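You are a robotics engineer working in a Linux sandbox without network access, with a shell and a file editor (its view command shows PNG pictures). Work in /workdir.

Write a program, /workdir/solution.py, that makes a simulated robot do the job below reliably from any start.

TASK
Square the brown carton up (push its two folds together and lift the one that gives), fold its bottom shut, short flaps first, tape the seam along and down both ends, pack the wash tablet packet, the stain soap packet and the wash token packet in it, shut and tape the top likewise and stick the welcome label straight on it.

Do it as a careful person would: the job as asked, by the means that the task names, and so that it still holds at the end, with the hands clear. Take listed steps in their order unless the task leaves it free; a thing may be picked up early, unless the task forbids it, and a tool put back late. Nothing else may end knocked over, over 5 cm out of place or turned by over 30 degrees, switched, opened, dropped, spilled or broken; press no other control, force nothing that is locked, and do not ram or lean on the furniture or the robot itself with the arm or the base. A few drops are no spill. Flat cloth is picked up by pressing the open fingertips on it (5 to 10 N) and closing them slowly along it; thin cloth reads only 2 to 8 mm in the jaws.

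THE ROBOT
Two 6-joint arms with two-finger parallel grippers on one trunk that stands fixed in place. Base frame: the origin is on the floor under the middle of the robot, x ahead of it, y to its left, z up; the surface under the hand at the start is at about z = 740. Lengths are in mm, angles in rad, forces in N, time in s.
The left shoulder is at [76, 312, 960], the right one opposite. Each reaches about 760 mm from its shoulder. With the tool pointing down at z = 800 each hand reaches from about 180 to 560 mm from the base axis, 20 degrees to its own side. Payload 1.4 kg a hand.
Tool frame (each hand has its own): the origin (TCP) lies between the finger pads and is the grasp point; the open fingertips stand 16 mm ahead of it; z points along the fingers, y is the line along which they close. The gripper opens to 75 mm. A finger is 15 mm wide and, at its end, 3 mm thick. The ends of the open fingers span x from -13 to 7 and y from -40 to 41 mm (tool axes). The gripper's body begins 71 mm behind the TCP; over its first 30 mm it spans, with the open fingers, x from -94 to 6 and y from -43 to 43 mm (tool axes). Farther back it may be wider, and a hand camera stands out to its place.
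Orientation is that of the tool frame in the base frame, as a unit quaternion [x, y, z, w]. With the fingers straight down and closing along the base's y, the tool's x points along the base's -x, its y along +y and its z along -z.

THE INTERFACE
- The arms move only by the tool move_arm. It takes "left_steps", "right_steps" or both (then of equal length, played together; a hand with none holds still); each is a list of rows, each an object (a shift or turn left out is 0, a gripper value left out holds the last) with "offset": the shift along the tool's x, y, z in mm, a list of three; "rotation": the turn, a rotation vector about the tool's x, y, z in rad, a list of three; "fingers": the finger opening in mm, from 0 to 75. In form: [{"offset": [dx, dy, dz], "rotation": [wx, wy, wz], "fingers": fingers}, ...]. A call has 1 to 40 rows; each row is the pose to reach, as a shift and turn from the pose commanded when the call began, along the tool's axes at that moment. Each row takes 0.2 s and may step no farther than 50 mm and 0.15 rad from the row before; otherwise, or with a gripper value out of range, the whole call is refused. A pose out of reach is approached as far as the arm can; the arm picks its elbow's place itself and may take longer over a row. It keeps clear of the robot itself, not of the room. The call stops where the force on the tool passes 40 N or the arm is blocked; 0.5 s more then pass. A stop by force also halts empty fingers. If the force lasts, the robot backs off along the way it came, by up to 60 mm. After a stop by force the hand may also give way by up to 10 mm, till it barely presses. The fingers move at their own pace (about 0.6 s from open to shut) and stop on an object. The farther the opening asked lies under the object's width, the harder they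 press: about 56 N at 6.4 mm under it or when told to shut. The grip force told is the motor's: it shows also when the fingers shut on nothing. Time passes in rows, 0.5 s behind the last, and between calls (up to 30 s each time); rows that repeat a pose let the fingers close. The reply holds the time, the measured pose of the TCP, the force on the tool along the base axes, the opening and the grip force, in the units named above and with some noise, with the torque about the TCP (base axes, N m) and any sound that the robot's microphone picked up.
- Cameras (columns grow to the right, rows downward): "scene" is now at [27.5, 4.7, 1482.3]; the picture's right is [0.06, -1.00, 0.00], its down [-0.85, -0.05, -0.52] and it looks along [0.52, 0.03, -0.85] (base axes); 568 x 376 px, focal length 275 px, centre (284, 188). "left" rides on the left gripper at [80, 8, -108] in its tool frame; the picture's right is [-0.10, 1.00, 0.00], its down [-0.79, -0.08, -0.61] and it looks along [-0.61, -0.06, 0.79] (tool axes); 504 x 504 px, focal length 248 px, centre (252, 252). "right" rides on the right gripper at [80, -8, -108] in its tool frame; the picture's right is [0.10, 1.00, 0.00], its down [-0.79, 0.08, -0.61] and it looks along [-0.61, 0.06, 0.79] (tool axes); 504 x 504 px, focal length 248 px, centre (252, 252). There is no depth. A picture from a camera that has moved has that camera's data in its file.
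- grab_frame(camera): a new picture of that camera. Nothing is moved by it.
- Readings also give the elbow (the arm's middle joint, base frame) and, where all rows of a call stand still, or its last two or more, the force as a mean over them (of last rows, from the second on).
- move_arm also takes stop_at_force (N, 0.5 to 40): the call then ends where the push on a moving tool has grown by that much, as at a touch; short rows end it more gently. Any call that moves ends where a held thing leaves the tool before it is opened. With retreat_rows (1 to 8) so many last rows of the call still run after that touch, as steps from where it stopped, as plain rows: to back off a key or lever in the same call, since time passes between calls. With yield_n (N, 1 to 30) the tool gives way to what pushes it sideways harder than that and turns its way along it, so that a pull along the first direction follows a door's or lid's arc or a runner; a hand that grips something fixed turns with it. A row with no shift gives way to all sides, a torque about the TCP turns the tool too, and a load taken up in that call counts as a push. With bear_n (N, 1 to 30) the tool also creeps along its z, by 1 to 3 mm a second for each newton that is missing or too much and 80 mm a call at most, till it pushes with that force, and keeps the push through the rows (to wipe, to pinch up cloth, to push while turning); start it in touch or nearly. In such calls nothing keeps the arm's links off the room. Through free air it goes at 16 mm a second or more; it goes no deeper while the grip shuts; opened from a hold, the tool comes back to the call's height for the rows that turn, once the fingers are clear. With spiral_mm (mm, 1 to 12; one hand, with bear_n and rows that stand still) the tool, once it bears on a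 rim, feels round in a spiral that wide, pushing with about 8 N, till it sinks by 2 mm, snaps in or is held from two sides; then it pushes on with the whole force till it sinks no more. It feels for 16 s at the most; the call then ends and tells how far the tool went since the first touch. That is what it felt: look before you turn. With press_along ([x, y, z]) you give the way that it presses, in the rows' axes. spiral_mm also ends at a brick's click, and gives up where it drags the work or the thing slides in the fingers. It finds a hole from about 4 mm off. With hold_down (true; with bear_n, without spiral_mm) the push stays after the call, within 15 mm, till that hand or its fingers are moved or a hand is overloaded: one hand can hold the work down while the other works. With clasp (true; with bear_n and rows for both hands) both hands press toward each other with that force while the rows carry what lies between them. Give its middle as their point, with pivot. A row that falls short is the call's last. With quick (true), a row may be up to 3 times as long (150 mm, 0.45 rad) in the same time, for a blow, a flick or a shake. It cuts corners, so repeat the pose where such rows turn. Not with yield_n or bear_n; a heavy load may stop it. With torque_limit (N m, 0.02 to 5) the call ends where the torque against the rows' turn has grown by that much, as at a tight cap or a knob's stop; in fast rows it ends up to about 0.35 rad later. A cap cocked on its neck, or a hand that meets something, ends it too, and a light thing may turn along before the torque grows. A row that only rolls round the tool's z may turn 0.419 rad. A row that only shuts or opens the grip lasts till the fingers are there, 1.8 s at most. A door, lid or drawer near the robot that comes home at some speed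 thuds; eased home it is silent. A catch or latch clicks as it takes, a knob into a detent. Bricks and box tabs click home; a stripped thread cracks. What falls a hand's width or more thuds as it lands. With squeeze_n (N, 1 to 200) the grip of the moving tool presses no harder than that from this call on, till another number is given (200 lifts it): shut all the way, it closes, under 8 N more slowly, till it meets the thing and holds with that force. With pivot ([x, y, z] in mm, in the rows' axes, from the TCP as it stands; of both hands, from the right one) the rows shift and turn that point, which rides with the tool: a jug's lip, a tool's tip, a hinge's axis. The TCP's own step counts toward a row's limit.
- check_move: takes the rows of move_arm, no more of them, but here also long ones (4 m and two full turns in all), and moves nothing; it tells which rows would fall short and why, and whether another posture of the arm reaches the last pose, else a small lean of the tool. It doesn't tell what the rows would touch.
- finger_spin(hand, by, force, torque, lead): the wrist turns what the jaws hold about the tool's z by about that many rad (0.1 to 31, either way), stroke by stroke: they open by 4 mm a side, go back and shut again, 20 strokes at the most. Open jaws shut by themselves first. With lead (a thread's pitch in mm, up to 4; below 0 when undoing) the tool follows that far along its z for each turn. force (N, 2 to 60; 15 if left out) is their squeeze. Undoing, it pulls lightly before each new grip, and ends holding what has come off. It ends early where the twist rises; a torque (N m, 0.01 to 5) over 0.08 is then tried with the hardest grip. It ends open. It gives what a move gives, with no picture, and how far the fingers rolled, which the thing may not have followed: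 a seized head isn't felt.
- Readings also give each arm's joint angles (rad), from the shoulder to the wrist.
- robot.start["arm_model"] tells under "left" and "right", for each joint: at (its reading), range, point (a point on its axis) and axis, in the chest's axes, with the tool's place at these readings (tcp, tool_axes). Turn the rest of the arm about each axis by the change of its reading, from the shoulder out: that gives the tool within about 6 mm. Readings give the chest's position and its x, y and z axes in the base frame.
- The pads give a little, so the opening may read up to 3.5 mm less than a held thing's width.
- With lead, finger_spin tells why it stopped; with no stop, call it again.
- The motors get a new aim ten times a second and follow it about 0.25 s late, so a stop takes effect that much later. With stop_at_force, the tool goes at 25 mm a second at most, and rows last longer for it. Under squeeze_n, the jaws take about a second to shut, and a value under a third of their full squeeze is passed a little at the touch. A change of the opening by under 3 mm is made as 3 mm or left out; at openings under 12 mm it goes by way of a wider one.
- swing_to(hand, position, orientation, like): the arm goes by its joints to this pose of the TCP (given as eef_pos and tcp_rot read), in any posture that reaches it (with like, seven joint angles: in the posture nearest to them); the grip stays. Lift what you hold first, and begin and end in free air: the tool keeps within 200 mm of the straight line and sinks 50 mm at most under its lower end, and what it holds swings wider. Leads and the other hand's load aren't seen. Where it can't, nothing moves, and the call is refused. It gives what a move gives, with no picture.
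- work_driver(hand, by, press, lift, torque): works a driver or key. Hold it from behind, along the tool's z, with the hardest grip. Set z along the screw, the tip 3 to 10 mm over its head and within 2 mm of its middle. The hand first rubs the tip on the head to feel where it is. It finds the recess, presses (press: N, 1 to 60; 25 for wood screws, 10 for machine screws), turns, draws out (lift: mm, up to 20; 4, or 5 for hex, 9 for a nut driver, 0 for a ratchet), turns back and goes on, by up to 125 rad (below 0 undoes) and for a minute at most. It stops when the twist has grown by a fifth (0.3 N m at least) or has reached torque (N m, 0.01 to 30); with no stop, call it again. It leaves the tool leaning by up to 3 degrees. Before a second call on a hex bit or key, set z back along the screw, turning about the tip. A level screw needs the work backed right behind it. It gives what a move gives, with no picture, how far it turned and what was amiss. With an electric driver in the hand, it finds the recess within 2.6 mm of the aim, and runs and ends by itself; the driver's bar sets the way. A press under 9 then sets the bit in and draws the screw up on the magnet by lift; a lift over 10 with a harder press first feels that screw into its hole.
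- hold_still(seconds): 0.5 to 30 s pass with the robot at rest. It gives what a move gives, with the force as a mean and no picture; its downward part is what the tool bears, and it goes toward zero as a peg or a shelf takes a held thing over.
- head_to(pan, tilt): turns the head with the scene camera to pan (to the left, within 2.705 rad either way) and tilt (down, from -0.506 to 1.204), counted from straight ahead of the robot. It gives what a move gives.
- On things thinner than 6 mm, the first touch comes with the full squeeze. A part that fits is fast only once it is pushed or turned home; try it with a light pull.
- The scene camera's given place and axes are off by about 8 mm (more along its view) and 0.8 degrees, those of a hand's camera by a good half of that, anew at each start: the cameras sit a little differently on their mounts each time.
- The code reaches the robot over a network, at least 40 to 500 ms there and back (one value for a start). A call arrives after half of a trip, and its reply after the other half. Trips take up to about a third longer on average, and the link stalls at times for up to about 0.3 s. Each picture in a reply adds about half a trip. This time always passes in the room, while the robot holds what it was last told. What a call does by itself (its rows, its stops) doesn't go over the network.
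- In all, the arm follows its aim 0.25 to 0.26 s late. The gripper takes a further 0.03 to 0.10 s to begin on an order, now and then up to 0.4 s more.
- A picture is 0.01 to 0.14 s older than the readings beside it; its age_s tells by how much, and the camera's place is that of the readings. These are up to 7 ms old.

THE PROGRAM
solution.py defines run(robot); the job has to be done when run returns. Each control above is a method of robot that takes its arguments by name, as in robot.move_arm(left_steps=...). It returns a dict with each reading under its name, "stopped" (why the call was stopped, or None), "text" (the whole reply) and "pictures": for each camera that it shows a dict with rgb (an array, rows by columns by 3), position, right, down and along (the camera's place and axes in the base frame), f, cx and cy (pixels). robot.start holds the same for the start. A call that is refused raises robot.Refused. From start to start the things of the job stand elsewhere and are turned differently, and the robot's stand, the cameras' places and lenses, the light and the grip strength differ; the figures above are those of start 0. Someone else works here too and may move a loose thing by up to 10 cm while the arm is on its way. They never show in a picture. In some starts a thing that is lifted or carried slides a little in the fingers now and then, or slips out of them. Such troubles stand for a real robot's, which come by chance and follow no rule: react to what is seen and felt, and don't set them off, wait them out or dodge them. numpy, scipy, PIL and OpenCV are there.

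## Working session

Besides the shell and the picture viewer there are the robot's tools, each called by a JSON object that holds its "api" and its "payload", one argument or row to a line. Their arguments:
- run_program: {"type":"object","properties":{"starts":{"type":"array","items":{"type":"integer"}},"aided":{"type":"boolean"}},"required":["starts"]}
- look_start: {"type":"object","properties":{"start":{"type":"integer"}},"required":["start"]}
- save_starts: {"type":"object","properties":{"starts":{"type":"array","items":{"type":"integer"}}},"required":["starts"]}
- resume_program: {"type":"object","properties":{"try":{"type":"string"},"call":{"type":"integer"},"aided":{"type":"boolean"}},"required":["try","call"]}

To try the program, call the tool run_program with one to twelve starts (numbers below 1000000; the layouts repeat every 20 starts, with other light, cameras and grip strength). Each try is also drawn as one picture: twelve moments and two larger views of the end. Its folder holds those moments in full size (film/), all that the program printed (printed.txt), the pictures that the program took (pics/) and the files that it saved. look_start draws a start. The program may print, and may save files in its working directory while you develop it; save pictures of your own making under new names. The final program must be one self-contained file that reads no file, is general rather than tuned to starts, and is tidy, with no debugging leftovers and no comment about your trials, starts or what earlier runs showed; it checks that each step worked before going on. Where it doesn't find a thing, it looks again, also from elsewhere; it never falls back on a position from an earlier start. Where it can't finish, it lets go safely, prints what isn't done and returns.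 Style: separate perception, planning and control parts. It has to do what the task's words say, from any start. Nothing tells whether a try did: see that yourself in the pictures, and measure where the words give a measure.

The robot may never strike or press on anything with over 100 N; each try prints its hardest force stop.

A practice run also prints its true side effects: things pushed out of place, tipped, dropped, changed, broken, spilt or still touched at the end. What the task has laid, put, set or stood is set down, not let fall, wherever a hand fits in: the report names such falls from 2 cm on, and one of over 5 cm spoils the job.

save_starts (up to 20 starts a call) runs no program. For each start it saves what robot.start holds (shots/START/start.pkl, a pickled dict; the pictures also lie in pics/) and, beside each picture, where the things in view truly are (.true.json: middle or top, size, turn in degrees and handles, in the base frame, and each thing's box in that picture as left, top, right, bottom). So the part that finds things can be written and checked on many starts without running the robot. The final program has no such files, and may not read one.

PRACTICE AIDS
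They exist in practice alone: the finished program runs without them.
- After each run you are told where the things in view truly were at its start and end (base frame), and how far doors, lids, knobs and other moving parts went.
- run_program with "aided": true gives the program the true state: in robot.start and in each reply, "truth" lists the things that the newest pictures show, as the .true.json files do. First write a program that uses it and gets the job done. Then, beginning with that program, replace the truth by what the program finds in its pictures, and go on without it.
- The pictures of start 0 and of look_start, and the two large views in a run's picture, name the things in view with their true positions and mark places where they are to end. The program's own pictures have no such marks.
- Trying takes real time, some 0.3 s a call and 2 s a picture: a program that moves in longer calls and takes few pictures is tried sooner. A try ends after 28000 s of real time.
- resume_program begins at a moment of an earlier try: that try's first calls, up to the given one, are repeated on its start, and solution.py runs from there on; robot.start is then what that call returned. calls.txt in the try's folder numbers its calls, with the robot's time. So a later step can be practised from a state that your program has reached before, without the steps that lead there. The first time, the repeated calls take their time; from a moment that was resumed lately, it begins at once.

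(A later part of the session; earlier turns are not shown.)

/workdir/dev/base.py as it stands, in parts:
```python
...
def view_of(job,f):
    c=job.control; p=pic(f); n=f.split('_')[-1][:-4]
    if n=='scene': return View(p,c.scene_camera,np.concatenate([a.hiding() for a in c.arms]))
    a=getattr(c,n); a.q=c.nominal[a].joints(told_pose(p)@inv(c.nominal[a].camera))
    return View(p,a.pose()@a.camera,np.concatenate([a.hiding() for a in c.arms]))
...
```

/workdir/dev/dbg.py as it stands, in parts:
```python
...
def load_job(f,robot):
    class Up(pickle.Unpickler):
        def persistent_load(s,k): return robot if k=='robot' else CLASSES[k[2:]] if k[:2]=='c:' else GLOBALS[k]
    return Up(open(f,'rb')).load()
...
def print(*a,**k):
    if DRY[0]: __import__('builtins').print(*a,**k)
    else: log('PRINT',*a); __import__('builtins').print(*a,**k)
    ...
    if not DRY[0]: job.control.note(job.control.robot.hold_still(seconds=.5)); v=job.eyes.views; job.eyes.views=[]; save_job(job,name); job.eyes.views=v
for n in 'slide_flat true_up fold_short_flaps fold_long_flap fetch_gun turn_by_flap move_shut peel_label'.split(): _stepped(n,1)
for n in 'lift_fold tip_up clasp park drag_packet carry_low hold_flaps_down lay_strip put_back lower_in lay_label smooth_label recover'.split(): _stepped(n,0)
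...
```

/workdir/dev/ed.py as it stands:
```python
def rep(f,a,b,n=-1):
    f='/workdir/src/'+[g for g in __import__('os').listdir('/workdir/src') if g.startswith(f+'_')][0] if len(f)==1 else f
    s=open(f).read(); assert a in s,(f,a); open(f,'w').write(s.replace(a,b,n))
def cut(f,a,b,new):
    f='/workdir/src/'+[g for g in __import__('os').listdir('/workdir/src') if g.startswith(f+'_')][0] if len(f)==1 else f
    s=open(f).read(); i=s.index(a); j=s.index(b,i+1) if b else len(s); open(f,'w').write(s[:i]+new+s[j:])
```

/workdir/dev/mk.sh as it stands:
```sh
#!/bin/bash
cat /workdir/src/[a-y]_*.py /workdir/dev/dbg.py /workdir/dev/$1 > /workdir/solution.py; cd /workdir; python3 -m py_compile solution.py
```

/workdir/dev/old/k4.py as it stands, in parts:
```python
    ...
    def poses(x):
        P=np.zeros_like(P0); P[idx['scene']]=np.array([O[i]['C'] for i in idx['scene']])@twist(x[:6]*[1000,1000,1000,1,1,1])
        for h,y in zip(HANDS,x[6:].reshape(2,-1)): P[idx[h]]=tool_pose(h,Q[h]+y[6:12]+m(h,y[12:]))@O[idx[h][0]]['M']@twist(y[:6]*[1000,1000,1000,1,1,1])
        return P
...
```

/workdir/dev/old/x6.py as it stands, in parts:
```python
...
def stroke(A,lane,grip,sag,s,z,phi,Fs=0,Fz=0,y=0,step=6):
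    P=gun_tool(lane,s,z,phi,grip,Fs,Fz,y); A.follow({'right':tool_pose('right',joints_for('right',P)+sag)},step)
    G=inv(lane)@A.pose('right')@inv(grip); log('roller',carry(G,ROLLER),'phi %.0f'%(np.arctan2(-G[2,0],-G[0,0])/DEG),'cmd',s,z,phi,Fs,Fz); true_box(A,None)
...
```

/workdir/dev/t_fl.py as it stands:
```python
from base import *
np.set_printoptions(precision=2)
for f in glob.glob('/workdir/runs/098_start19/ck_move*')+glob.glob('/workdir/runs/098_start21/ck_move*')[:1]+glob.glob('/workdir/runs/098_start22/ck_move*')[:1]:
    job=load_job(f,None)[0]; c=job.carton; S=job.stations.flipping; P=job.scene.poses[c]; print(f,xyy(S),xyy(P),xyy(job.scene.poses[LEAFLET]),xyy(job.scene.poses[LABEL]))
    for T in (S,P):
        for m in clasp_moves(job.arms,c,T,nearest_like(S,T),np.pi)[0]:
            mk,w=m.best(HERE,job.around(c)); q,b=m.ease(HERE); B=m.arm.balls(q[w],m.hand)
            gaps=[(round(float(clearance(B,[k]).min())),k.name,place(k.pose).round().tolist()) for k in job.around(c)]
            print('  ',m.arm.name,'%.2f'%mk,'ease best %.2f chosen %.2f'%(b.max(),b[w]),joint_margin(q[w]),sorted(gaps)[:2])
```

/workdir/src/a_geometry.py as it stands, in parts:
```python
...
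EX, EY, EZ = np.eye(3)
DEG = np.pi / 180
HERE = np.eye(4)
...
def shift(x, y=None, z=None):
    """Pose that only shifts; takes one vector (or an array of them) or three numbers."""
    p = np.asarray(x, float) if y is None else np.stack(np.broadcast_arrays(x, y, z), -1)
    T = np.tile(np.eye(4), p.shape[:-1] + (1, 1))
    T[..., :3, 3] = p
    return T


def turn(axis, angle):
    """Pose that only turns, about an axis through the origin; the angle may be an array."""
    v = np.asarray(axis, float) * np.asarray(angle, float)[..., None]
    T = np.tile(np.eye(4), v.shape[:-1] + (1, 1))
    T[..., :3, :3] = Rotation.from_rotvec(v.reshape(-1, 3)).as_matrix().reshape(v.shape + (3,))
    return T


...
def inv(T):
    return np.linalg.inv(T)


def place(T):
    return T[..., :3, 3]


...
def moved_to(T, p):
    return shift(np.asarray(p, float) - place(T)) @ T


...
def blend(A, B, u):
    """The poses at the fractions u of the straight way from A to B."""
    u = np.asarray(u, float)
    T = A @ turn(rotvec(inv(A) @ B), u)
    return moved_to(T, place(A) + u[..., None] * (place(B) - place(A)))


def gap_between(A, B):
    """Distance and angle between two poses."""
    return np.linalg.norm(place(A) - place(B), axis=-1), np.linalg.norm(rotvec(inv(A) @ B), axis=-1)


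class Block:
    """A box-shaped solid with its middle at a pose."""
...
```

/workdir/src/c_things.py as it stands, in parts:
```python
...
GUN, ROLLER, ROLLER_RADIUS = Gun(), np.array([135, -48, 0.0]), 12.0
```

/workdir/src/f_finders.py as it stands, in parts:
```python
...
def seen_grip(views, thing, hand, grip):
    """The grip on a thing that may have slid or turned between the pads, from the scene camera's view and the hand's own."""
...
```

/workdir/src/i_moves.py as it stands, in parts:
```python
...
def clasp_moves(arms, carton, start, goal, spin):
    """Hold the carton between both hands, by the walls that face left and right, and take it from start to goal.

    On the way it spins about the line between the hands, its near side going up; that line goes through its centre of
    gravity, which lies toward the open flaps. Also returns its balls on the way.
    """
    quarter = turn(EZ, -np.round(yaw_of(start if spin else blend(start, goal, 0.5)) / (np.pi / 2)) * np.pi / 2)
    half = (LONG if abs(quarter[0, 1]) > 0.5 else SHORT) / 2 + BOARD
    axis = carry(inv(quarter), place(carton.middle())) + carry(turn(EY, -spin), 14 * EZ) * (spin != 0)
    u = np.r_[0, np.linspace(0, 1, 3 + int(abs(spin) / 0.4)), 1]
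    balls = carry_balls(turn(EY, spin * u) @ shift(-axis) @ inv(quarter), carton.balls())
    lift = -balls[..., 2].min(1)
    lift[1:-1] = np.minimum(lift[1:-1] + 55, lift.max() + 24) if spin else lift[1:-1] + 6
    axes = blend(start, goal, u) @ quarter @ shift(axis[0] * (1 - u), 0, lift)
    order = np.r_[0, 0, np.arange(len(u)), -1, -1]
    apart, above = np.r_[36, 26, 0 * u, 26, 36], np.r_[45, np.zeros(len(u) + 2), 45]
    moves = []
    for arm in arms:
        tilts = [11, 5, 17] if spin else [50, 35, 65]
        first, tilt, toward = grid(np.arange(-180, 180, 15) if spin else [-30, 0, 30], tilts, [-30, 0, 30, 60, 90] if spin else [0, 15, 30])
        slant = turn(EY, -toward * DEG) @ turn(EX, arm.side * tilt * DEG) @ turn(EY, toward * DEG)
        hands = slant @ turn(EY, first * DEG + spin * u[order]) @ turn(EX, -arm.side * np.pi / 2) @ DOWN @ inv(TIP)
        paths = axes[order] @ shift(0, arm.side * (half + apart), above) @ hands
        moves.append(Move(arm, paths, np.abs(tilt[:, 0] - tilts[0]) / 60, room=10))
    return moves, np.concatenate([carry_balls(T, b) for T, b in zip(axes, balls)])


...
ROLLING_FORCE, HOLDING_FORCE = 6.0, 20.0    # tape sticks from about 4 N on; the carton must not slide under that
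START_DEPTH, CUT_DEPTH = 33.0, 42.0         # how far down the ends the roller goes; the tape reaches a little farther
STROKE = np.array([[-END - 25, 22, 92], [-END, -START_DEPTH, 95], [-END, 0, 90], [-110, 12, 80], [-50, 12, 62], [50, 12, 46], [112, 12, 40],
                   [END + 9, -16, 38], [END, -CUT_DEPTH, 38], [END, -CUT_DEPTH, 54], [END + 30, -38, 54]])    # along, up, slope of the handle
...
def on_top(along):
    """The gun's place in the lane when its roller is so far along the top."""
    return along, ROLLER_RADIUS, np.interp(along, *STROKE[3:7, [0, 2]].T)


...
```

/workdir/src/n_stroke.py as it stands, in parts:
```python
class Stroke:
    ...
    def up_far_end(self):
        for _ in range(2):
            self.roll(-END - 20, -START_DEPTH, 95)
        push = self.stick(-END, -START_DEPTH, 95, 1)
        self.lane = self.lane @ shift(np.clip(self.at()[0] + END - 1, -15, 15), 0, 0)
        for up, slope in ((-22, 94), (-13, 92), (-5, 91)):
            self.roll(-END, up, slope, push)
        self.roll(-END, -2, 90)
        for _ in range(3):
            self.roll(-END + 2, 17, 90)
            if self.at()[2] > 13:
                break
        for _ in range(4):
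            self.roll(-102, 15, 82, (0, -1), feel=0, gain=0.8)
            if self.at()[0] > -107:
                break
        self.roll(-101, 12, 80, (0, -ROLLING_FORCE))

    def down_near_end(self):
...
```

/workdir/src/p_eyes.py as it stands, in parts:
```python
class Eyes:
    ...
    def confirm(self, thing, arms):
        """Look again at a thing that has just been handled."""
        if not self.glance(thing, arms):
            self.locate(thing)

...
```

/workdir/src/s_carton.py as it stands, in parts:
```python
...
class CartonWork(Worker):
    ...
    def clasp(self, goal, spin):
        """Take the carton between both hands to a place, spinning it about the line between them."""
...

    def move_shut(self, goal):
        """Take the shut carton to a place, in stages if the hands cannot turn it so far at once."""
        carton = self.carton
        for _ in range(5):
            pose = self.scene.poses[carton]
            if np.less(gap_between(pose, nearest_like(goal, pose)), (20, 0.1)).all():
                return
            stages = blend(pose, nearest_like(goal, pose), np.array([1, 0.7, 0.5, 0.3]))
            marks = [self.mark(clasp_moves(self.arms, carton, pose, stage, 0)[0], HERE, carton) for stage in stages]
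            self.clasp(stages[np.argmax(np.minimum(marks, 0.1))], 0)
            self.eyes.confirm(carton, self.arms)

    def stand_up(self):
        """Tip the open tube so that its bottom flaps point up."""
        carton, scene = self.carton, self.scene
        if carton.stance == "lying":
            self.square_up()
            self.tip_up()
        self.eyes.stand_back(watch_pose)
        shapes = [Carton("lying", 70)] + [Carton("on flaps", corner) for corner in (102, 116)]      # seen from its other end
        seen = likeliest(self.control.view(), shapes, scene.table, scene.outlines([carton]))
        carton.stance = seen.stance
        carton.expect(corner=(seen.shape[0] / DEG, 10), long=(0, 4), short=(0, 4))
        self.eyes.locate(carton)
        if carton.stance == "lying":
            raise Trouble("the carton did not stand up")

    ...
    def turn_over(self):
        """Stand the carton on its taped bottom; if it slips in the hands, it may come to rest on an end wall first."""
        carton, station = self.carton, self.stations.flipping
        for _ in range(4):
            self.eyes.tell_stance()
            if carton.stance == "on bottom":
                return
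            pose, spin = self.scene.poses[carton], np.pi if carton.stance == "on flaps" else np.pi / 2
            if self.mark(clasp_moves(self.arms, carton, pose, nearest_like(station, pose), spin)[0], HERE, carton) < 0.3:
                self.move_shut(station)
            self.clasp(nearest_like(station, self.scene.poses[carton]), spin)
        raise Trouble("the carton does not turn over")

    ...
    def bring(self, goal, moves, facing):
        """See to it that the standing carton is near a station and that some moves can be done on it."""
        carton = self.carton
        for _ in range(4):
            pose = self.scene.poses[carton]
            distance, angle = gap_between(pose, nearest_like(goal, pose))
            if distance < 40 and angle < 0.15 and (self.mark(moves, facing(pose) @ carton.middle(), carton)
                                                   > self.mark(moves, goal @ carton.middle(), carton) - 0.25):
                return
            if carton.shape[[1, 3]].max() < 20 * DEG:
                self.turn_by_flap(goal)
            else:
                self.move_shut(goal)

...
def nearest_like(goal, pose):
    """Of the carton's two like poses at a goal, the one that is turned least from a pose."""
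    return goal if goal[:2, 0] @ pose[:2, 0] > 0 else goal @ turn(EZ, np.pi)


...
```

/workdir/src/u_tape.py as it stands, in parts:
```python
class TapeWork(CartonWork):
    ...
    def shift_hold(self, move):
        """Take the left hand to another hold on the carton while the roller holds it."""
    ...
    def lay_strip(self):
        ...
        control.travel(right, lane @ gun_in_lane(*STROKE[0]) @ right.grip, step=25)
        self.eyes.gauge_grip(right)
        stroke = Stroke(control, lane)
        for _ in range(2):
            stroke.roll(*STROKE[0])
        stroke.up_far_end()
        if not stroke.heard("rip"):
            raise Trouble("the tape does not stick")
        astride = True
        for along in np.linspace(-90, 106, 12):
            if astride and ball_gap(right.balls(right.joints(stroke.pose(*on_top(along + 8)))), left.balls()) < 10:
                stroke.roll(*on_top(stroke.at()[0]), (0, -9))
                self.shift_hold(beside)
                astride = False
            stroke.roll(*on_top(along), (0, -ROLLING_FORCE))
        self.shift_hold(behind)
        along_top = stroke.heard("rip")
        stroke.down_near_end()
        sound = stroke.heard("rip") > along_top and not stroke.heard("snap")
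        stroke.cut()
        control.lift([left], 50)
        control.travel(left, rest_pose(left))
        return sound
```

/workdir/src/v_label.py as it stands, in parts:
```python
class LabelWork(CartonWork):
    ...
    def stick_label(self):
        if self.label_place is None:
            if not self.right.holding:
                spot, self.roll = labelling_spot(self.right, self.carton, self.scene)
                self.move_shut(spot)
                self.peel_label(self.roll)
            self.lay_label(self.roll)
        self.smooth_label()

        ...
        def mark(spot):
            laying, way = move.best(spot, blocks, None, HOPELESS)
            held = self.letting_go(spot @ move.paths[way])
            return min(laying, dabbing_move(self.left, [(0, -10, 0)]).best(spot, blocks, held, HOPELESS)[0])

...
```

```bash
cd /workdir/dev; python3 - <<'E'
from ed import *
rep('i','[-110, 12, 80], [-50, 12, 62]','[-100, 12, 88], [-40, 12, 62]')
rep('n','self.roll(-102, 15, 82, (0, -1), feel=0, gain=0.8)','self.roll(-102, 15, 88, (0, -1), feel=0, gain=0.8)')
rep('n','''        self.roll(-101, 12, 80, (0, -ROLLING_FORCE))
''','''        for force in (ROLLING_FORCE, 9):
            self.roll(-102, 12, 88, (0, -force))
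''')
cut('u','        astride = True\n','        self.shift_hold(behind)','''        self.shift_hold(beside)
        for along in np.linspace(-90, 106, 12):
            stroke.roll(*on_top(along), (0, -ROLLING_FORCE))
''')
rep('i','''        paths = axes[order] @ shift(0, arm.side * (half + apart), above) @ hands
''','''        tips = axes[order] @ shift(0, arm.side * (half + apart), above)
        paths = (moved_to(axes[-1], place(tips)) if spin else tips) @ hands
''')
rep('i','tilts = [11, 5, 17] if spin','tilts = [11, 5, 17, 24] if spin')
cut('s','    def move_shut(self, goal):','    def stand_up(self):','''    def shift_shut(self, goal):
        """Take the shut carton to a place, or as far toward it as the hands can turn it at once."""
        carton, pose = self.carton, self.scene.poses[self.carton]
        stages = blend(pose, nearest_like(goal, pose), np.array([1, 0.7, 0.5, 0.3]))
        marks = [self.mark(clasp_moves(self.arms, carton, pose, stage, 0)[0], HERE, carton) for stage in stages]
        self.clasp(stages[np.argmax(np.minimum(marks, 0.1))], 0)
        self.eyes.confirm(carton, self.arms)

''')
rep('s','''            pose, spin = self.scene.poses[carton], np.pi if carton.stance == "on flaps" else np.pi / 2
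            if self.mark(clasp_moves(self.arms, carton, pose, nearest_like(station, pose), spin)[0], HERE, carton) < 0.3:
                self.move_shut(station)
''','''            spin = np.pi if carton.stance == "on flaps" else np.pi / 2
            for least in (0.3, -0.1, -0.5, -1):
                pose = self.scene.poses[carton]
                if self.mark(clasp_moves(self.arms, carton, pose, nearest_like(station, pose), spin)[0], HERE, carton) > least:
                    break
                self.shift_shut(station)
''')
rep('s','''                self.move_shut(goal)''','''                self.shift_shut(goal)''')
rep('v','''                self.move_shut(spot)
''','''                for _ in range(5):
                    pose = self.scene.poses[self.carton]
                    if not np.less(gap_between(pose, nearest_like(spot, pose)), (20, 0.1)).all():
                        self.shift_shut(spot)
''')
E
sed -i 's/turn_by_flap move_shut peel_label/turn_by_flap shift_shut peel_label/' dbg.py; grep -n "def moved_to" -A6 ../src/a_geometry.py
sed -i 's/^for f in glob.*/for f in glob.glob("\/workdir\/runs\/098_start19\/ck_6-*")+glob.glob("\/workdir\/runs\/098_start19\/ck_move*")[:2]+glob.glob("\/workdir\/runs\/098_start21\/ck_move*")[:1]+glob.glob("\/workdir\/runs\/098_start2?\/ck_6-*"):/; s/,joint_margin(q\[w\]),sorted(gaps)\[:2\]/,sorted(gaps)[:1]/' t_fl.py; python3 t_fl.py
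cat > t_g7.py <<'E'
from base import *
from scipy.optimize import least_squares
S=[]
for run,trues in (('098_start19',[90]),('098_start21',[89]),('098_start22',[95,91,95,96]),('097_start17',[90])):
    d='/workdir/runs/'+run; F=sorted(glob.glob(d+'/pics/*.png')); F=[f for f in F if '000_' not in f]
    calls=[int(l.split()[0]) for l in open(d+'/calls.txt') if 'grab_frame' in l][-len(F):]; F=F[-len(calls):]
    for ck,tr in zip(sorted(glob.glob(d+'/ck_fetch_gun*')),trues):
        n=int(ck.rsplit('_',1)[1][:-4]); job=load_job(ck,None)[0]; G=[f for f,k in zip(F,calls) if k>n]; i=next(i for i,f in enumerate(G) if 'right' in f and 'scene' in G[i-1])
        R=job.right; R.holding=None; view_of(job,G[i-2]); v1=view_of(job,G[i]); v0=view_of(job,G[i-1]); S.append(([v0,v1],R.pose(),R.grip,tr))
def make(top=24,rad=52,cx=35,cy=10,hz=0):
    roll=shift(cx,cy,top-24); GUN.parts=[Block(shift(-92,-16,hz),(120,22,30)),Block(roll,(68,68,44))]+[Block(roll@turn(EZ,k*np.pi/10)@shift(rad-7.5,0,0),(15,16.4,48)) for k in range(20)]
for kw in ({},dict(top=22),dict(top=26),dict(rad=51),dict(rad=50),dict(rad=53)):
    make(**kw); E=[]
    for V,H,g,tr in S:
        g2=seen_grip(V,GUN,H,g); E.append([np.arccos((H@inv(g2))[2,2])/DEG-tr,np.arccos((H@inv(g))[2,2])/DEG-tr,*place(inv(g)@g2)])
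    E=np.array(E); print(kw,E[:,0],'mean %.1f sd %.1f'%(E[:,0].mean(),E[:,0].std()),E[:,2:].mean(0))
print('uncorrected',E[:,1])
E
python3 t_g7.py
```

```text
87:def moved_to(T, p):
88-    return shift(np.asarray(p, float) - place(T)) @ T
89-
90-
91-def carry(T, points):
92-    """Points given in the frame T, in the frame that T is given in."""
93-    points = np.asarray(points, float)
/workdir/runs/098_start19/ck_6-tape_356.pkl [326  15   0] [388  30 -12] [578  92   2] [ 473 -215 -101]
   left 0.48 ease best 0.81 chosen 0.48 [(53, 'shoulder', [55.0, 300.0, 925.0])]
   right 0.45 ease best 0.78 chosen 0.78 [(13, '', [473.0, -215.0, 815.0])]
   left 0.64 ease best 0.79 chosen 0.78 [(54, 'shoulder', [55.0, 300.0, 925.0])]
   right 0.78 ease best 0.88 chosen 0.78 [(10, '', [473.0, -215.0, 815.0])]
/workdir/runs/098_start19/ck_move_shut_395.pkl [326  15   0] [328  13  -4] [578  92   2] [ 473 -215 -101]
   left 0.48 ease best 0.81 chosen 0.48 [(53, 'shoulder', [55.0, 300.0, 925.0])]
   right 0.45 ease best 0.78 chosen 0.78 [(13, '', [473.0, -215.0, 815.0])]
   left 0.48 ease best 0.81 chosen 0.48 [(53, 'shoulder', [55.0, 300.0, 925.0])]
   right 0.45 ease best 0.78 chosen 0.78 [(13, '', [473.0, -215.0, 815.0])]
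/workdir/runs/098_start19/ck_move_shut_387.pkl [326  15   0] [328  17  -4] [578  92   2] [ 473 -215 -101]
   left 0.48 ease best 0.81 chosen 0.48 [(53, 'shoulder', [55.0, 300.0, 925.0])]
   right 0.45 ease best 0.78 chosen 0.78 [(13, '', [473.0, -215.0, 815.0])]
   left 0.48 ease best 0.81 chosen 0.48 [(53, 'shoulder', [55.0, 300.0, 925.0])]
   right 0.45 ease best 0.78 chosen 0.78 [(13, '', [473.0, -215.0, 815.0])]
/workdir/runs/098_start21/ck_move_shut_430.pkl [338   0   0] [343  -4  -5] [570  38  -5] [ 457 -347  -85]
   left 0.57 ease best 0.78 chosen 0.61 [(34, '', [356.0, 341.0, 755.0])]
   right 0.64 ease best 0.78 chosen 0.68 [(20, '', [457.0, -347.0, 815.0])]
   left 0.66 ease best 0.78 chosen 0.70 [(34, '', [356.0, 341.0, 755.0])]
   right 0.62 ease best 0.78 chosen 0.66 [(20, '', [457.0, -347.0, 815.0])]
/workdir/runs/098_start21/ck_6-tape_383.pkl [338   0   0] [387  33 -17] [570  38  -5] [ 457 -347  -85]
   left 0.77 ease best 0.78 chosen 0.78 [(47, '', [356.0, 341.0, 755.0])]
   right 0.78 ease best 0.78 chosen 0.78 [(10, '', [483.0, -345.0, 777.0])]
   left 0.69 ease best 0.69 chosen 0.69 [(51, '', [356.0, 341.0, 755.0])]
   right 0.78 ease best 0.78 chosen 0.78 [(39, '', [457.0, -347.0, 815.0])]
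/workdir/runs/098_start22/ck_6-tape_446.pkl [350   0   0] [384  11 -16] [543 141  10] [ 507 -228  -91]
   left 0.78 ease best 0.78 chosen 0.78 [(50, '', [419.0, 338.0, 758.0])]
   right 0.78 ease best 0.90 chosen 0.78 [(16, '', [507.0, -228.0, 815.0])]
   left 0.78 ease best 0.78 chosen 0.78 [(50, '', [419.0, 338.0, 758.0])]
   right 0.78 ease best 0.90 chosen 0.78 [(16, '', [507.0, -228.0, 815.0])]
{} [-2.2 -0.5 -2.6 -4.2 -1.6 -2.8 -2.1] mean -2.3 sd 1.1 [-4.7 -0.   0.5]
{'top': 22} [-3.  -1.6 -3.5 -4.9 -2.9 -3.7 -3. ] mean -3.2 sd 0.9 [-4.8  0.   1.2]
{'top': 26} [-1.1  0.4 -1.7 -3.8 -0.8 -1.9 -1.2] mean -1.4 sd 1.2 [-4.7 -0.1 -0.2]
{'rad': 51} [-2.4 -0.9 -3.5 -5.  -3.1 -3.5 -2.3] mean -2.9 sd 1.2 [-4.7 -0.3  1.1]
{'rad': 50} [-4.5 -1.3 -4.9 -5.1 -4.2 -5.2 -2.8] mean -4.0 sd 1.3 [-4.6 -0.5  1. ]
{'rad': 53} [-1.4  0.5 -1.4 -2.2 -0.9 -1.  -1.3] mean -1.1 sd 0.8 [-4.7  0.2  0.6]
uncorrected [ 0.5  0.8 -4.8 -0.7 -4.2 -5.5  0.6]
```

```bash
cd /workdir; ls; ls src; wc -l src/*.py; ls dev | head -100; ls runs | tail -8
```

```text
__pycache__
dev
pics
runs
shots
solution.py
src
start0
a_geometry.py
b_arm.py
c_things.py
d_outlines.py
e_calibration.py
f_finders.py
g_checks.py
h_planning.py
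i_moves.py
j_stations.py
m_control.py
n_stroke.py
p_eyes.py
r_job.py
s_carton.py
t_packets.py
u_tape.py
v_label.py
w_run.py
   147 src/a_geometry.py
   131 src/b_arm.py
   145 src/c_things.py
   181 src/d_outlines.py
    72 src/e_calibration.py
   210 src/f_finders.py
    67 src/g_checks.py
   254 src/h_planning.py
   293 src/i_moves.py
   118 src/j_stations.py
   181 src/m_control.py
    78 src/n_stroke.py
   116 src/p_eyes.py
   120 src/r_job.py
   349 src/s_carton.py
    61 src/t_packets.py
    90 src/u_tape.py
    95 src/v_label.py
    78 src/w_run.py
  2786 total
base.py
c1.py
crop.py
d.sh
dbg.py
e1.py
e2.py
ed.py
extra.py
g1.py
g2.py
ge.sh
go.sh
k
k1.py
k2.py
l.sh
last.sh
lay.py
mk.sh
mont.py
old
p1.py
p2.py
p3.py
p4.py
r.sh
sq_stats.py
steps.bak
steps.txt
t.py
t9.py
t_as.py
t_fl.py
t_g4.py
t_g5.py
t_g6.py
t_g7.py
t_gap.py
t_gap2.py
t_gap3.py
t_gun.py
t_gun2.py
t_gun3.py
t_in.py
t_lf.py
t_lf2.py
t_rg.py
t_st.py
t_tip.py
v1.py
v2.py
v3.py
v4.py
v5.py
v6.py
v7.py
v8.py
v9.py
x0.py
x1.py
094_start17
095_start17
096_start17
097_start17
098_start18
098_start19
098_start21
098_start22
```

```bash
cd /workdir; cat src/c_things.py; cat dev/go.sh; cat dev/t_g7.py
```

```text
# ======================================================================================================================
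# Models: the things of the job
# ======================================================================================================================

TABLE = 740.0
LONG, SHORT, BOARD, FLAP = 220.0, 150.0, 3.0, 75.0          # the carton's walls and flaps
LONG_HINGE, SHORT_HINGE = 50.7, 46.7                        # the flaps' creases, from the middle of the walls
ON_FLAPS, ON_BOTTOM = LONG_HINGE + FLAP + 0.7, LONG_HINGE + 2.0     # height of the middle of a standing carton
FLOOR = BOARD / 2 - SHORT_HINGE                             # its inside floor, from that middle


def carton_blocks(pose, corner=np.pi / 2, upper=0, lower=0):
    """Walls and flaps of the carton, whose frame has x along the seam and z along the tube.

    `corner` is the angle between its walls; `upper` and `lower` tell how far the flaps are folded in, going round
    from the long one at +y to the short one at +x.
    """
    c, s = SHORT / 2 * np.cos(corner), SHORT / 2 * np.sin(corner)
    folds = np.array([[-LONG / 2 - c, s, 0], [LONG / 2 - c, s, 0], [LONG / 2 + c, -s, 0], [-LONG / 2 + c, -s, 0]])
    blocks = []
    for i in range(4):
        a, b = folds[i], folds[(i + 1) % 4]
        length, hinge = np.linalg.norm(b - a), (LONG_HINGE, SHORT_HINGE)[i % 2]
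        wall = pose @ frame((a + b) / 2, EZ, b - a) @ shift(0, BOARD / 2, 0)
        blocks.append(Block(wall, (length, BOARD, 2 * hinge), "wall"))
        for up, angles, end in ((1, upper, "upper"), (-1, lower, "lower")):
            flap = wall @ shift(0, 0, up * hinge) @ turn(EX, up * np.resize(angles, 4)[i]) @ shift(0, 0, up * (FLAP / 2 + 0.7))
            blocks.append(Block(flap, (length - 6, BOARD, FLAP), end + " flap"))
    return blocks


ROBOT_BLOCKS = [Block(shift(0, 0, 725), (310, 870, 250), "trunk"), Block(shift(-55, 0, 1150), (100, 90, 700), "neck"),
                Block(shift(55, 300, 925), (100, 100, 160), "shoulder"), Block(shift(55, -300, 925), (100, 100, 160), "shoulder")]
TABLE_BLOCK = Block(shift(700, 0, TABLE - 50), (1100, 2000, 100), "table")


class Thing:
    """A thing that rests on the table: its visible blocks, their colours and the height of its frame."""
    doubt = ()          # how uncertain the numbers of its shape are, if it has any
    red_parts = 0       # so many of its first parts may look like the table
    weight = width = 0.0

    def __init__(self, name, level, colours, parts, bulk=None, period=np.pi):
        self.name, self.level, self.colours, self.period = name, level, colours, period
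        self.parts, self.bulk = parts, bulk or parts        # parts are fitted to pictures; bulk is kept clear of
        self.size = 2 * parts[0].half

    def outline(self, pose, change=()):
        return [b.carried(pose) for b in self.parts]

    def blocks(self, pose):
        return [b.carried(pose) for b in self.bulk]

    def balls(self):
        return np.concatenate([b.balls(35) for b in self.bulk])

    def hull(self):
        """Balls that stand for it while it is carried."""
        return self.balls()

    def reshape(self, change):
        """Take over a change of shape that a fit has found."""


class Carton(Thing):
    """The carton. Its frame lies on the table under its middle, with x along the long walls."""
    name, level, colours, period = "carton", TABLE, ["card", "tape"], np.pi

    def __init__(self, stance="lying", corner=2, upper=0):
        self.stance = stance                                        # "lying", "on flaps", "on end" or "on bottom"
        self.shape = np.r_[corner, np.resize(upper, 4)] * DEG       # angle between the walls, folds of the upper flaps
        self.doubt = np.full(5, 1e-3)

    def expect(self, corner=None, long=None, short=None):
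        """Note what angles a step should have left, each as (degrees, give or take)."""
        for where, told in (([0], corner), ([1, 3], long), ([2, 4], short)):
            if told:
                self.shape[where], self.doubt[where] = told[0] * DEG, told[1] * DEG

    def middle(self, corner=None):
        """Its own frame (x along the seam, z along the tube) from the frame on the table."""
        if self.stance == "lying":
            return shift(0, 0, BOARD + SHORT / 2 * np.sin(self.shape[0] if corner is None else corner)) @ turn(EX, -np.pi / 2)
        if self.stance == "on end":
            return shift(FLAP / 2, 0, LONG / 2 + BOARD) @ turn(EY, np.pi / 2)
        return shift(0, 0, ON_FLAPS if self.stance == "on flaps" else ON_BOTTOM)

    def outline(self, pose, change=()):
        shape = self.shape + (change if len(change) else 0)
        return carton_blocks(pose @ self.middle(shape[0]), shape[0], shape[1:], np.pi / 2 * (self.stance == "on bottom"))

    def reshape(self, change):
        self.shape, self.doubt = self.shape + change, np.minimum(self.doubt, 3 * DEG)

    def flat(self):
        return self.shape[0] < 12 * DEG

    blocks = outline
    parts = bulk = property(lambda self: self.outline(np.eye(4)))


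class Packet(Thing):
    weight, squeeze = 1.0, 14.0

    def __init__(self, name, colour, size):
        super().__init__(name, TABLE + size[2] / 2, [colour], [Block(np.eye(4), size)])
        self.width, self.opening = size[1], min(OPEN, size[1] + 22)

    def rolled(self):
        """The same packet lying on its next long side."""
        return Packet(self.name, self.colours[0], self.size[[0, 2, 1]])


TABLETS, SOAP, TOKENS = PACKETS = [Packet("wash tablet packet", "blue", (88, 54, 36)), Packet("stain soap packet", "green", (84, 50, 30)),
                                   Packet("wash token packet", "yellow", (62, 34, 30))]
LEAFLET = Thing("leaflet", TABLE, ["white"], [Block(turn(EY, 29.5 * DEG) @ shift(2, 0, 152), (4, 420, 304))], period=2 * np.pi)
LEAFLET.bulk = [Block(turn(EY, 29.5 * DEG) @ shift(30, 0, 152), (60, 420, 304))]

# The label's frame has y along its length, toward the back of the feeder over whose front it hangs.
LABEL = Thing("label", TABLE + 75, ["white"], [Block(np.eye(4), (76, 114, 0.6))])
FEEDER_BLOCK = Block(shift(0, 26, -38), (120, 118, 75))
LABEL.bulk = LABEL.parts + [FEEDER_BLOCK]
PEELED = Thing("peeled label", TABLE + ON_BOTTOM + LONG_HINGE + 2, ["white"], LABEL.parts)


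class Gun(Thing):
    """The tape gun. Its frame lies at the middle of its outline: x toward the head, y toward the side of the roll."""
    weight, squeeze, width, opening, red_parts = 4.7, 200.0, 22.0, 60.0, 2
    handle_top = [(x, -16, 15) for x in range(-140, -45, 8)]

    def __init__(self):
        handle, roll = Block(shift(-92, -16, 0), (120, self.width, 30)), shift(35, 10, 0)
        rim = [Block(roll @ turn(EZ, k * np.pi / 10) @ shift(44.5, 0, 0), (15, 16.4, 48)) for k in range(20)]
        super().__init__("tape gun", TABLE + 29, ["tape", "red"], [handle, Block(roll, (68, 68, 44))] + rim,
                         [handle, Block(roll, (100, 100, 56)), Block(shift(110, -32, 0), (78, 60, 58))], 2 * np.pi)

    def hull(self):
        return np.array([(x, -18, 0, 17) for x in (-140, -110, -80)]
                        + [(35 + 28 * np.cos(a), 10 + 28 * np.sin(a), 0, 30) for a in np.arange(8) * np.pi / 4]
                        + [(x, y, z, 14) for x, y in ((135, -48), (112, -24), (85, -40), (85, -5)) for z in (-15, 15)])


GUN, ROLLER, ROLLER_RADIUS = Gun(), np.array([135, -48, 0.0]), 12.0


#!/bin/bash
# go.sh [number of steps] [experiment file]: development build
cd /workdir/dev; (cat extra.py $2; echo "STOP[0]=${1:-None}") > x0.py; ./mk.sh x0.py
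from base import *
from scipy.optimize import least_squares
S=[]
for run,trues in (('098_start19',[90]),('098_start21',[89]),('098_start22',[95,91,95,96]),('097_start17',[90])):
    d='/workdir/runs/'+run; F=sorted(glob.glob(d+'/pics/*.png')); F=[f for f in F if '000_' not in f]
    calls=[int(l.split()[0]) for l in open(d+'/calls.txt') if 'grab_frame' in l][-len(F):]; F=F[-len(calls):]
    for ck,tr in zip(sorted(glob.glob(d+'/ck_fetch_gun*')),trues):
        n=int(ck.rsplit('_',1)[1][:-4]); job=load_job(ck,None)[0]; G=[f for f,k in zip(F,calls) if k>n]; i=next(i for i,f in enumerate(G) if 'right' in f and 'scene' in G[i-1])
        R=job.right; R.holding=None; view_of(job,G[i-2]); v1=view_of(job,G[i]); v0=view_of(job,G[i-1]); S.append(([v0,v1],R.pose(),R.grip,tr))
def make(top=24,rad=52,cx=35,cy=10,hz=0):
    roll=shift(cx,cy,top-24); GUN.parts=[Block(shift(-92,-16,hz),(120,22,30)),Block(roll,(68,68,44))]+[Block(roll@turn(EZ,k*np.pi/10)@shift(rad-7.5,0,0),(15,16.4,48)) for k in range(20)]
for kw in ({},dict(top=22),dict(top=26),dict(rad=51),dict(rad=50),dict(rad=53)):
    make(**kw); E=[]
    for V,H,g,tr in S:
        g2=seen_grip(V,GUN,H,g); E.append([np.arccos((H@inv(g2))[2,2])/DEG-tr,np.arccos((H@inv(g))[2,2])/DEG-tr,*place(inv(g)@g2)])
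    E=np.array(E); print(kw,E[:,0],'mean %.1f sd %.1f'%(E[:,0].mean(),E[:,0].std()),E[:,2:].mean(0))
print('uncorrected',E[:,1])
```

```bash
cd /workdir/dev; cat > t_g8.py <<'E'
exec(open('t_g7.py').read().split("for kw in")[0])
for kw in (dict(rad=53,top=25),dict(rad=53.5),dict(rad=54),dict(rad=53,top=25,cx=37),dict(rad=53,top=25,cx=33)):
    make(**kw); E=[]
    for V,H,g,tr in S:
        g2=seen_grip(V,GUN,H,g); E.append([np.arccos((H@inv(g2))[2,2])/DEG-tr,np.arccos((H@inv(g))[2,2])/DEG-tr,*place(inv(g)@g2)])
    E=np.array(E); print(kw,E[:,0],'mean %.1f sd %.1f'%(E[:,0].mean(),E[:,0].std()),E[:,2:].mean(0))
E
time python3 t_g8.py 2>&1 | tail -12; cat ../src/f_finders.py
```

```text
{'rad': 53, 'top': 25} [-0.8  0.8 -1.  -1.9 -0.4 -0.5 -0.9] mean -0.7 sd 0.7 [-4.7  0.1  0.3]
{'rad': 53.5} [-1.   0.8 -0.9 -2.1 -0.4 -0.5 -0.9] mean -0.7 sd 0.8 [-4.9  0.2  0.6]
{'rad': 54} [-0.6  1.3 -0.3 -1.4  0.1 -0.1 -0.3] mean -0.2 sd 0.8 [-5.   0.3  0.7]
{'rad': 53, 'top': 25, 'cx': 37} [-0.8  1.1 -2.8 -2.1 -0.  -0.  -0.9] mean -0.8 sd 1.2 [-2.8  0.1  0.3]
{'rad': 53, 'top': 25, 'cx': 33} [-0.8  1.2 -2.5 -2.  -0.6  0.7 -0.8] mean -0.7 sd 1.2 [-6.9  0.1  0.5]
# ======================================================================================================================
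# Perception: finding the things
# ======================================================================================================================

COLOURS = {     # least and greatest brightness, redness and yellowness
    "table": ((1.8, 0.42, -0.2), (2.7, 1.2, 0.14)), "card": ((2.2, -0.02, 0.15), (3.25, 0.25, 0.44)),
    "tape": ((2.2, 0.2, 0.47), (3.15, 0.75, 1.1)), "red": ((2.72, 0.55, -0.2), (3.2, 1.4, 0.2)),
    "white": ((3.05, -0.14, -0.14), (4, 0.09, 0.11)), "blue": ((1.8, -1.3, -1.4), (3.2, -0.28, -0.42)),
    "green": ((1.8, -1.5, 0.2), (3.2, -0.42, 1.1)), "yellow": ((2.3, -0.12, 0.72), (3.3, 0.17, 1.8)),
    "blue in the carton": ((1.6, -1.3, -1.4), (3.2, 0, -0.25)), "green in the carton": ((1.6, -1.5, 0.1), (3.2, -0.3, 1.4)),
    "yellow in the carton": ((1.9, -0.1, 0.85), (3.3, 0.5, 2.2))}


def coloured(view, colours):
    return np.any([cv2.inRange(view.tones, *COLOURS[c]) for c in colours], 0) & ~view.hidden


def patches(mask, bridge=1):
    """The pixels of each connected patch of a mask, largest first; gaps of some pixels are bridged."""
    labels, _ = ndimage.label(cv2.dilate(np.uint8(mask), np.ones((bridge, bridge))))
    labels *= mask
    sizes = np.bincount(labels.ravel())[1:]
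    return [np.argwhere(labels == k + 1)[:, ::-1] for k in np.argsort(-sizes)[:12] if sizes[k] >= 12]


def filled(view, pixels, mask=None):
    """Mask of the convex hull of some pixels, drawn into a given mask or a new one."""
    mask = np.zeros(view.size[::-1], np.uint8) if mask is None else mask
    return cv2.fillConvexPoly(mask, cv2.convexHull(np.int32(8 * np.clip(pixels, -3000, 3000))), 1, shift=3)


def silhouette(view, blocks):
    mask = np.zeros(view.size[::-1], np.uint8)
    for block in blocks:
        if (carry(inv(view.pose), block.corners())[:, 2] > 0).all():
            filled(view, view.project(block.corners()), mask)
    return mask > 0


def open_to_view(view, blocks):
    return ~view.hidden & ~silhouette(view, list(blocks) + ROBOT_BLOCKS[:1])


def find_table(view):
    """Corners of the part of the table top that the view shows."""
    found = patches(ndimage.binary_opening(coloured(view, ["table"]), iterations=2), 3)
    if not found or len(found[0]) < 4000:
        raise Trouble("the table is not in sight")
    pixels = np.concatenate([patch for patch in found if len(patch) > 1000])        # the things may cut it in two
    return cv2.convexHull(np.float32(view.on_level(pixels, TABLE)[:, :2]))[:, 0]


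def inside(table, points):
    """How far points lie within the table's rim."""
    rim = ConvexHull(table).equations
    return -(np.asarray(points)[..., :2] @ rim[:, :2].T + rim[:, 2]).max(-1)


def overlaid(view, thing, patch, known, yaw, level):
    """Share of overlap and pose of a thing that is shifted, at one yaw, until its silhouette covers a patch best."""
    def middle(mask):
        moments = cv2.moments(np.uint8(mask))
        return np.array([moments["m10"], moments["m01"]]) / max(moments["m00"], 1)

    def drawn():
        return silhouette(view, thing.outline(pose)) & known

    centre = middle(patch)
    spot = view.on_level(centre, level)
    pose = flat_pose(*spot[:2], thing.level, yaw)
    for _ in range(2):
        mask = drawn()
        pose = shift(spot - view.on_level(middle(mask) if mask.any() else centre, level)) @ pose
    x, y, w, h = cv2.boundingRect(np.uint8(patch))
    reach, window = 2 + max(w, h) // 6, np.s_[max(0, y - h // 2):y + h + h // 2, max(0, x - w // 2):x + w + w // 2]
    shifts = np.moveaxis(np.mgrid[-reach:reach + 1, -reach:reach + 1][::-1], 0, -1)
    common = cv2.matchTemplate(np.pad(np.float32(patch[window]), reach), np.float32(drawn()[window]), cv2.TM_CCORR)
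    best = np.unravel_index(np.argmax(common - 0.5 * np.sum(shifts ** 2, -1)), common.shape)
    pose = shift(view.on_level(centre + shifts[best], level) - spot) @ pose
    mask = drawn()
    return (mask & patch).sum() / (mask | patch).sum(), pose


def rough_poses(view, thing, table, behind=()):
    """Poses at which a thing's silhouette covers a patch of its colours, each with the share of overlap; best first."""
    corners = np.concatenate([b.corners() for b in thing.parts])
    top = thing.level + corners[:, 2].max()
    space = np.array([(x, y, z) for x, y in table for z in (TABLE, top)])
    mask = coloured(view, thing.colours)
    if np.all(carry(inv(view.pose), space)[:, 2] > 0):
        mask &= filled(view, view.project(space)) > 0
    known = open_to_view(view, behind)
    scale = view.f / (view.pose[2, 3] - top + 100)
    if isinstance(thing, Packet):
        near = ndimage.distance_transform_edt(~mask) < 8 * scale + 1
        for pixels in patches(coloured(view, ["white"])):
            if len(pixels) < 5000 * scale ** 2 and near[pixels[:, 1], pixels[:, 0]].mean() > 0.1:
                mask[pixels[:, 1], pixels[:, 0]] = True
    found = []
    for pixels in patches(mask & known, 2 + int(scale * (20 if thing is GUN else 6 if isinstance(thing, Packet) else 0)))[:4]:
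        patch = filled(view, pixels) > 0
        if len(thing.parts) > 1:
            patch[:] = False
            patch[pixels[:, 1], pixels[:, 0]] = True
        patch &= known
        tried = [overlaid(view, thing, patch, known, yaw, (thing.level + top) / 2) for yaw in np.arange(0, thing.period - 1e-3, 7.5 * DEG)]
        scores = np.array([score for score, _ in tried])
        found += [tried[k] for k in np.flatnonzero((scores >= np.roll(scores, 1)) & (scores > np.roll(scores, -1)))]
    return sorted([f for f in found if inside(table, place(f[1])) > -30], key=lambda f: -f[0])


def slid(pose, x):
    """A pose shifted over the table by x[0], x[1] and turned about the vertical through it by x[2]."""
    return moved_to(turn(EZ, x[2]) @ pose, place(pose) + [x[0], x[1], 0])


def refine(views, thing, pose, behind=()):
    """Fit a thing's outline to the views, from a pose nearby. Returns a mark up to 2, the pose and the change of shape."""
    cameras = [view.pose for view in views]
    x, _, share = fit_outline(views, lambda x: (thing.outline(slid(pose, x), x[3:]), cameras), np.r_[8, 8, 0.12, thing.doubt],
                              None, behind, tries=150)
    right, seen = 0, 1
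    for view in views:
        blocks = thing.outline(slid(pose, x), x[3:])
        drawn = silhouette(view, blocks) & open_to_view(view, [*behind, *blocks[:thing.red_parts]])
        right, seen = right + np.sum(drawn & ~coloured(view, ["table"])), seen + drawn.sum()
    return share + right / seen, slid(pose, x), x[3:]


def sighted(view, thing, pose):
    """A thing's pose as a hand's camera sees it from close by, or None. Its height is left free to take up the hand's own error."""
    def moved(x):
        return shift(0, 0, x[3]) @ slid(pose, x)

    x, _, share = fit_outline([view], lambda x: (thing.outline(moved(x)), [view.pose]), [8, 8, 0.1, 6], tries=200)
    return moved(x) if share > 0.8 else None


def seen_grip(views, thing, hand, grip):
    """The grip on a thing that may have slid or turned between the pads, from the scene camera's view and the hand's own."""
    def slipped(x):
        return grip @ shift(x[:3]) @ turn(EY, x[3])

    def model(x):
        return thing.outline(hand @ inv(slipped(x))), [shift(x[4:]) @ views[0].pose, views[1].pose]

    fits = [fit_outline(views, model, [7, 1, 2, 0.1, 3, 3, 3], tilt * DEG * np.eye(7)[3], tries=150) for tilt in (0, -9, 9)]
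    x, _, share = max(fits, key=lambda fit: fit[2])
    return slipped(x) if share > 0.65 else grip


def find(views, thing, table, behind=(), last=None):
    """Pose, change of shape and mark of a thing, which is sought by its colours and where it was last; None if not seen."""
    guesses = []
    if last is not None:
        spots = carry(last, thing.balls()[:, :3])
        views = sorted(views, key=lambda view: -view.shows(spots, behind).mean().round(1))
        guesses.append(last)
    rough = rough_poses(views[0], thing, table, behind)
    for overlap, pose in rough[:4]:
        if last is not None:
            pose = pose @ turn(EZ, wrap(yaw_of(pose) - yaw_of(last), thing.period) - yaw_of(pose) + yaw_of(last))
        elif isinstance(thing, Carton) and thing.flat():
            pose = bottom_first(views[0], pose)
        elif thing is LABEL and pose[0, 1] < 0:
            pose = pose @ turn(EZ, np.pi)
        if overlap > max(0.3, rough[0][0] - 0.12) and not any(np.less(gap_between(pose, g), (12, 0.15)).all() for g in guesses):
            guesses.append(pose)
    fits = [refine(views, thing, pose, behind) for pose in guesses]
    if thing is GUN:        # its round roll fits at any yaw, so a new pose has to show the handle
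        fits = [fit for fit, pose in zip(fits, guesses)
                if pose is last or colour_share(views, carry(fit[1], GUN.handle_top), ["red"], behind) > 0.5]
    mark, pose, change = max(fits, key=lambda fit: fit[0] + 0.1 * (last is not None and fit is fits[0]), default=(0, 0, 0))
    return (pose, change, mark) if mark > 1.35 else None


def bottom_first(view, flat):
    """The flat carton's pose with x toward the fold that gives: its top layer is slit a short wall's width from the other."""
    def slit_darkness(pose):
        points = carry(pose, [((SHORT - LONG) / 2 + dx, y, 9) for dx in range(-14, 15, 2) for y in (-110, -90, -70, 70, 90, 110)])
        tones = tone(view.sample(view.rgb, view.project(points)))[:, 0].reshape(-1, 6)
        return (np.median(tones, 0) - tones.min(0)) @ view.shows(points, ROBOT_BLOCKS).reshape(-1, 6).all(0)
    return max((flat, flat @ turn(EZ, np.pi)), key=slit_darkness)


def level_frame(scene_view, hand_views, poses):
    """Settle heights and slopes, which rays alone leave open, by the things that lie on the table.

    Returns a correction of all poses, a further one of the scene camera, and the things' poses.
    """
    things, middle = list(poses), shift(450, 0, TABLE)

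    def unpack(x):
        common = middle @ twist(np.r_[0, 0, x[:3], 0]) @ inv(middle)
        return common, twist(x[3:9]), {t: slid(poses[t], d) for t, d in zip(things, x[9:].reshape(-1, 3))}

    def model(x, count):
        common, camera, placed = unpack(x)
        cameras = [common @ v.pose for v in hand_views] + [common @ scene_view.pose @ camera]
        return [b for t in things for b in t.outline(placed[t])], cameras[:count]

    def together(y):
        return np.r_[y[:3], np.zeros(6), np.tile([y[3], y[4], 0], len(things))]

    rough, _, _ = fit_outline(hand_views, lambda y: model(together(y), len(hand_views)), [8, 0.015, 0.015, 5, 5], rounds=2, tries=100)
    spread = np.r_[8, 0.015, 0.015, 5, 5, 8, 0.01, 0.01, 0.01, np.tile([8, 8, 0.1], len(things))]
    x, _, _ = fit_outline(hand_views + [scene_view], lambda x: model(x, None), spread, together(rough), rounds=4, tries=30)
    return unpack(x)


real	0m7.407s
user	0m14.275s
sys	0m0.044s
```

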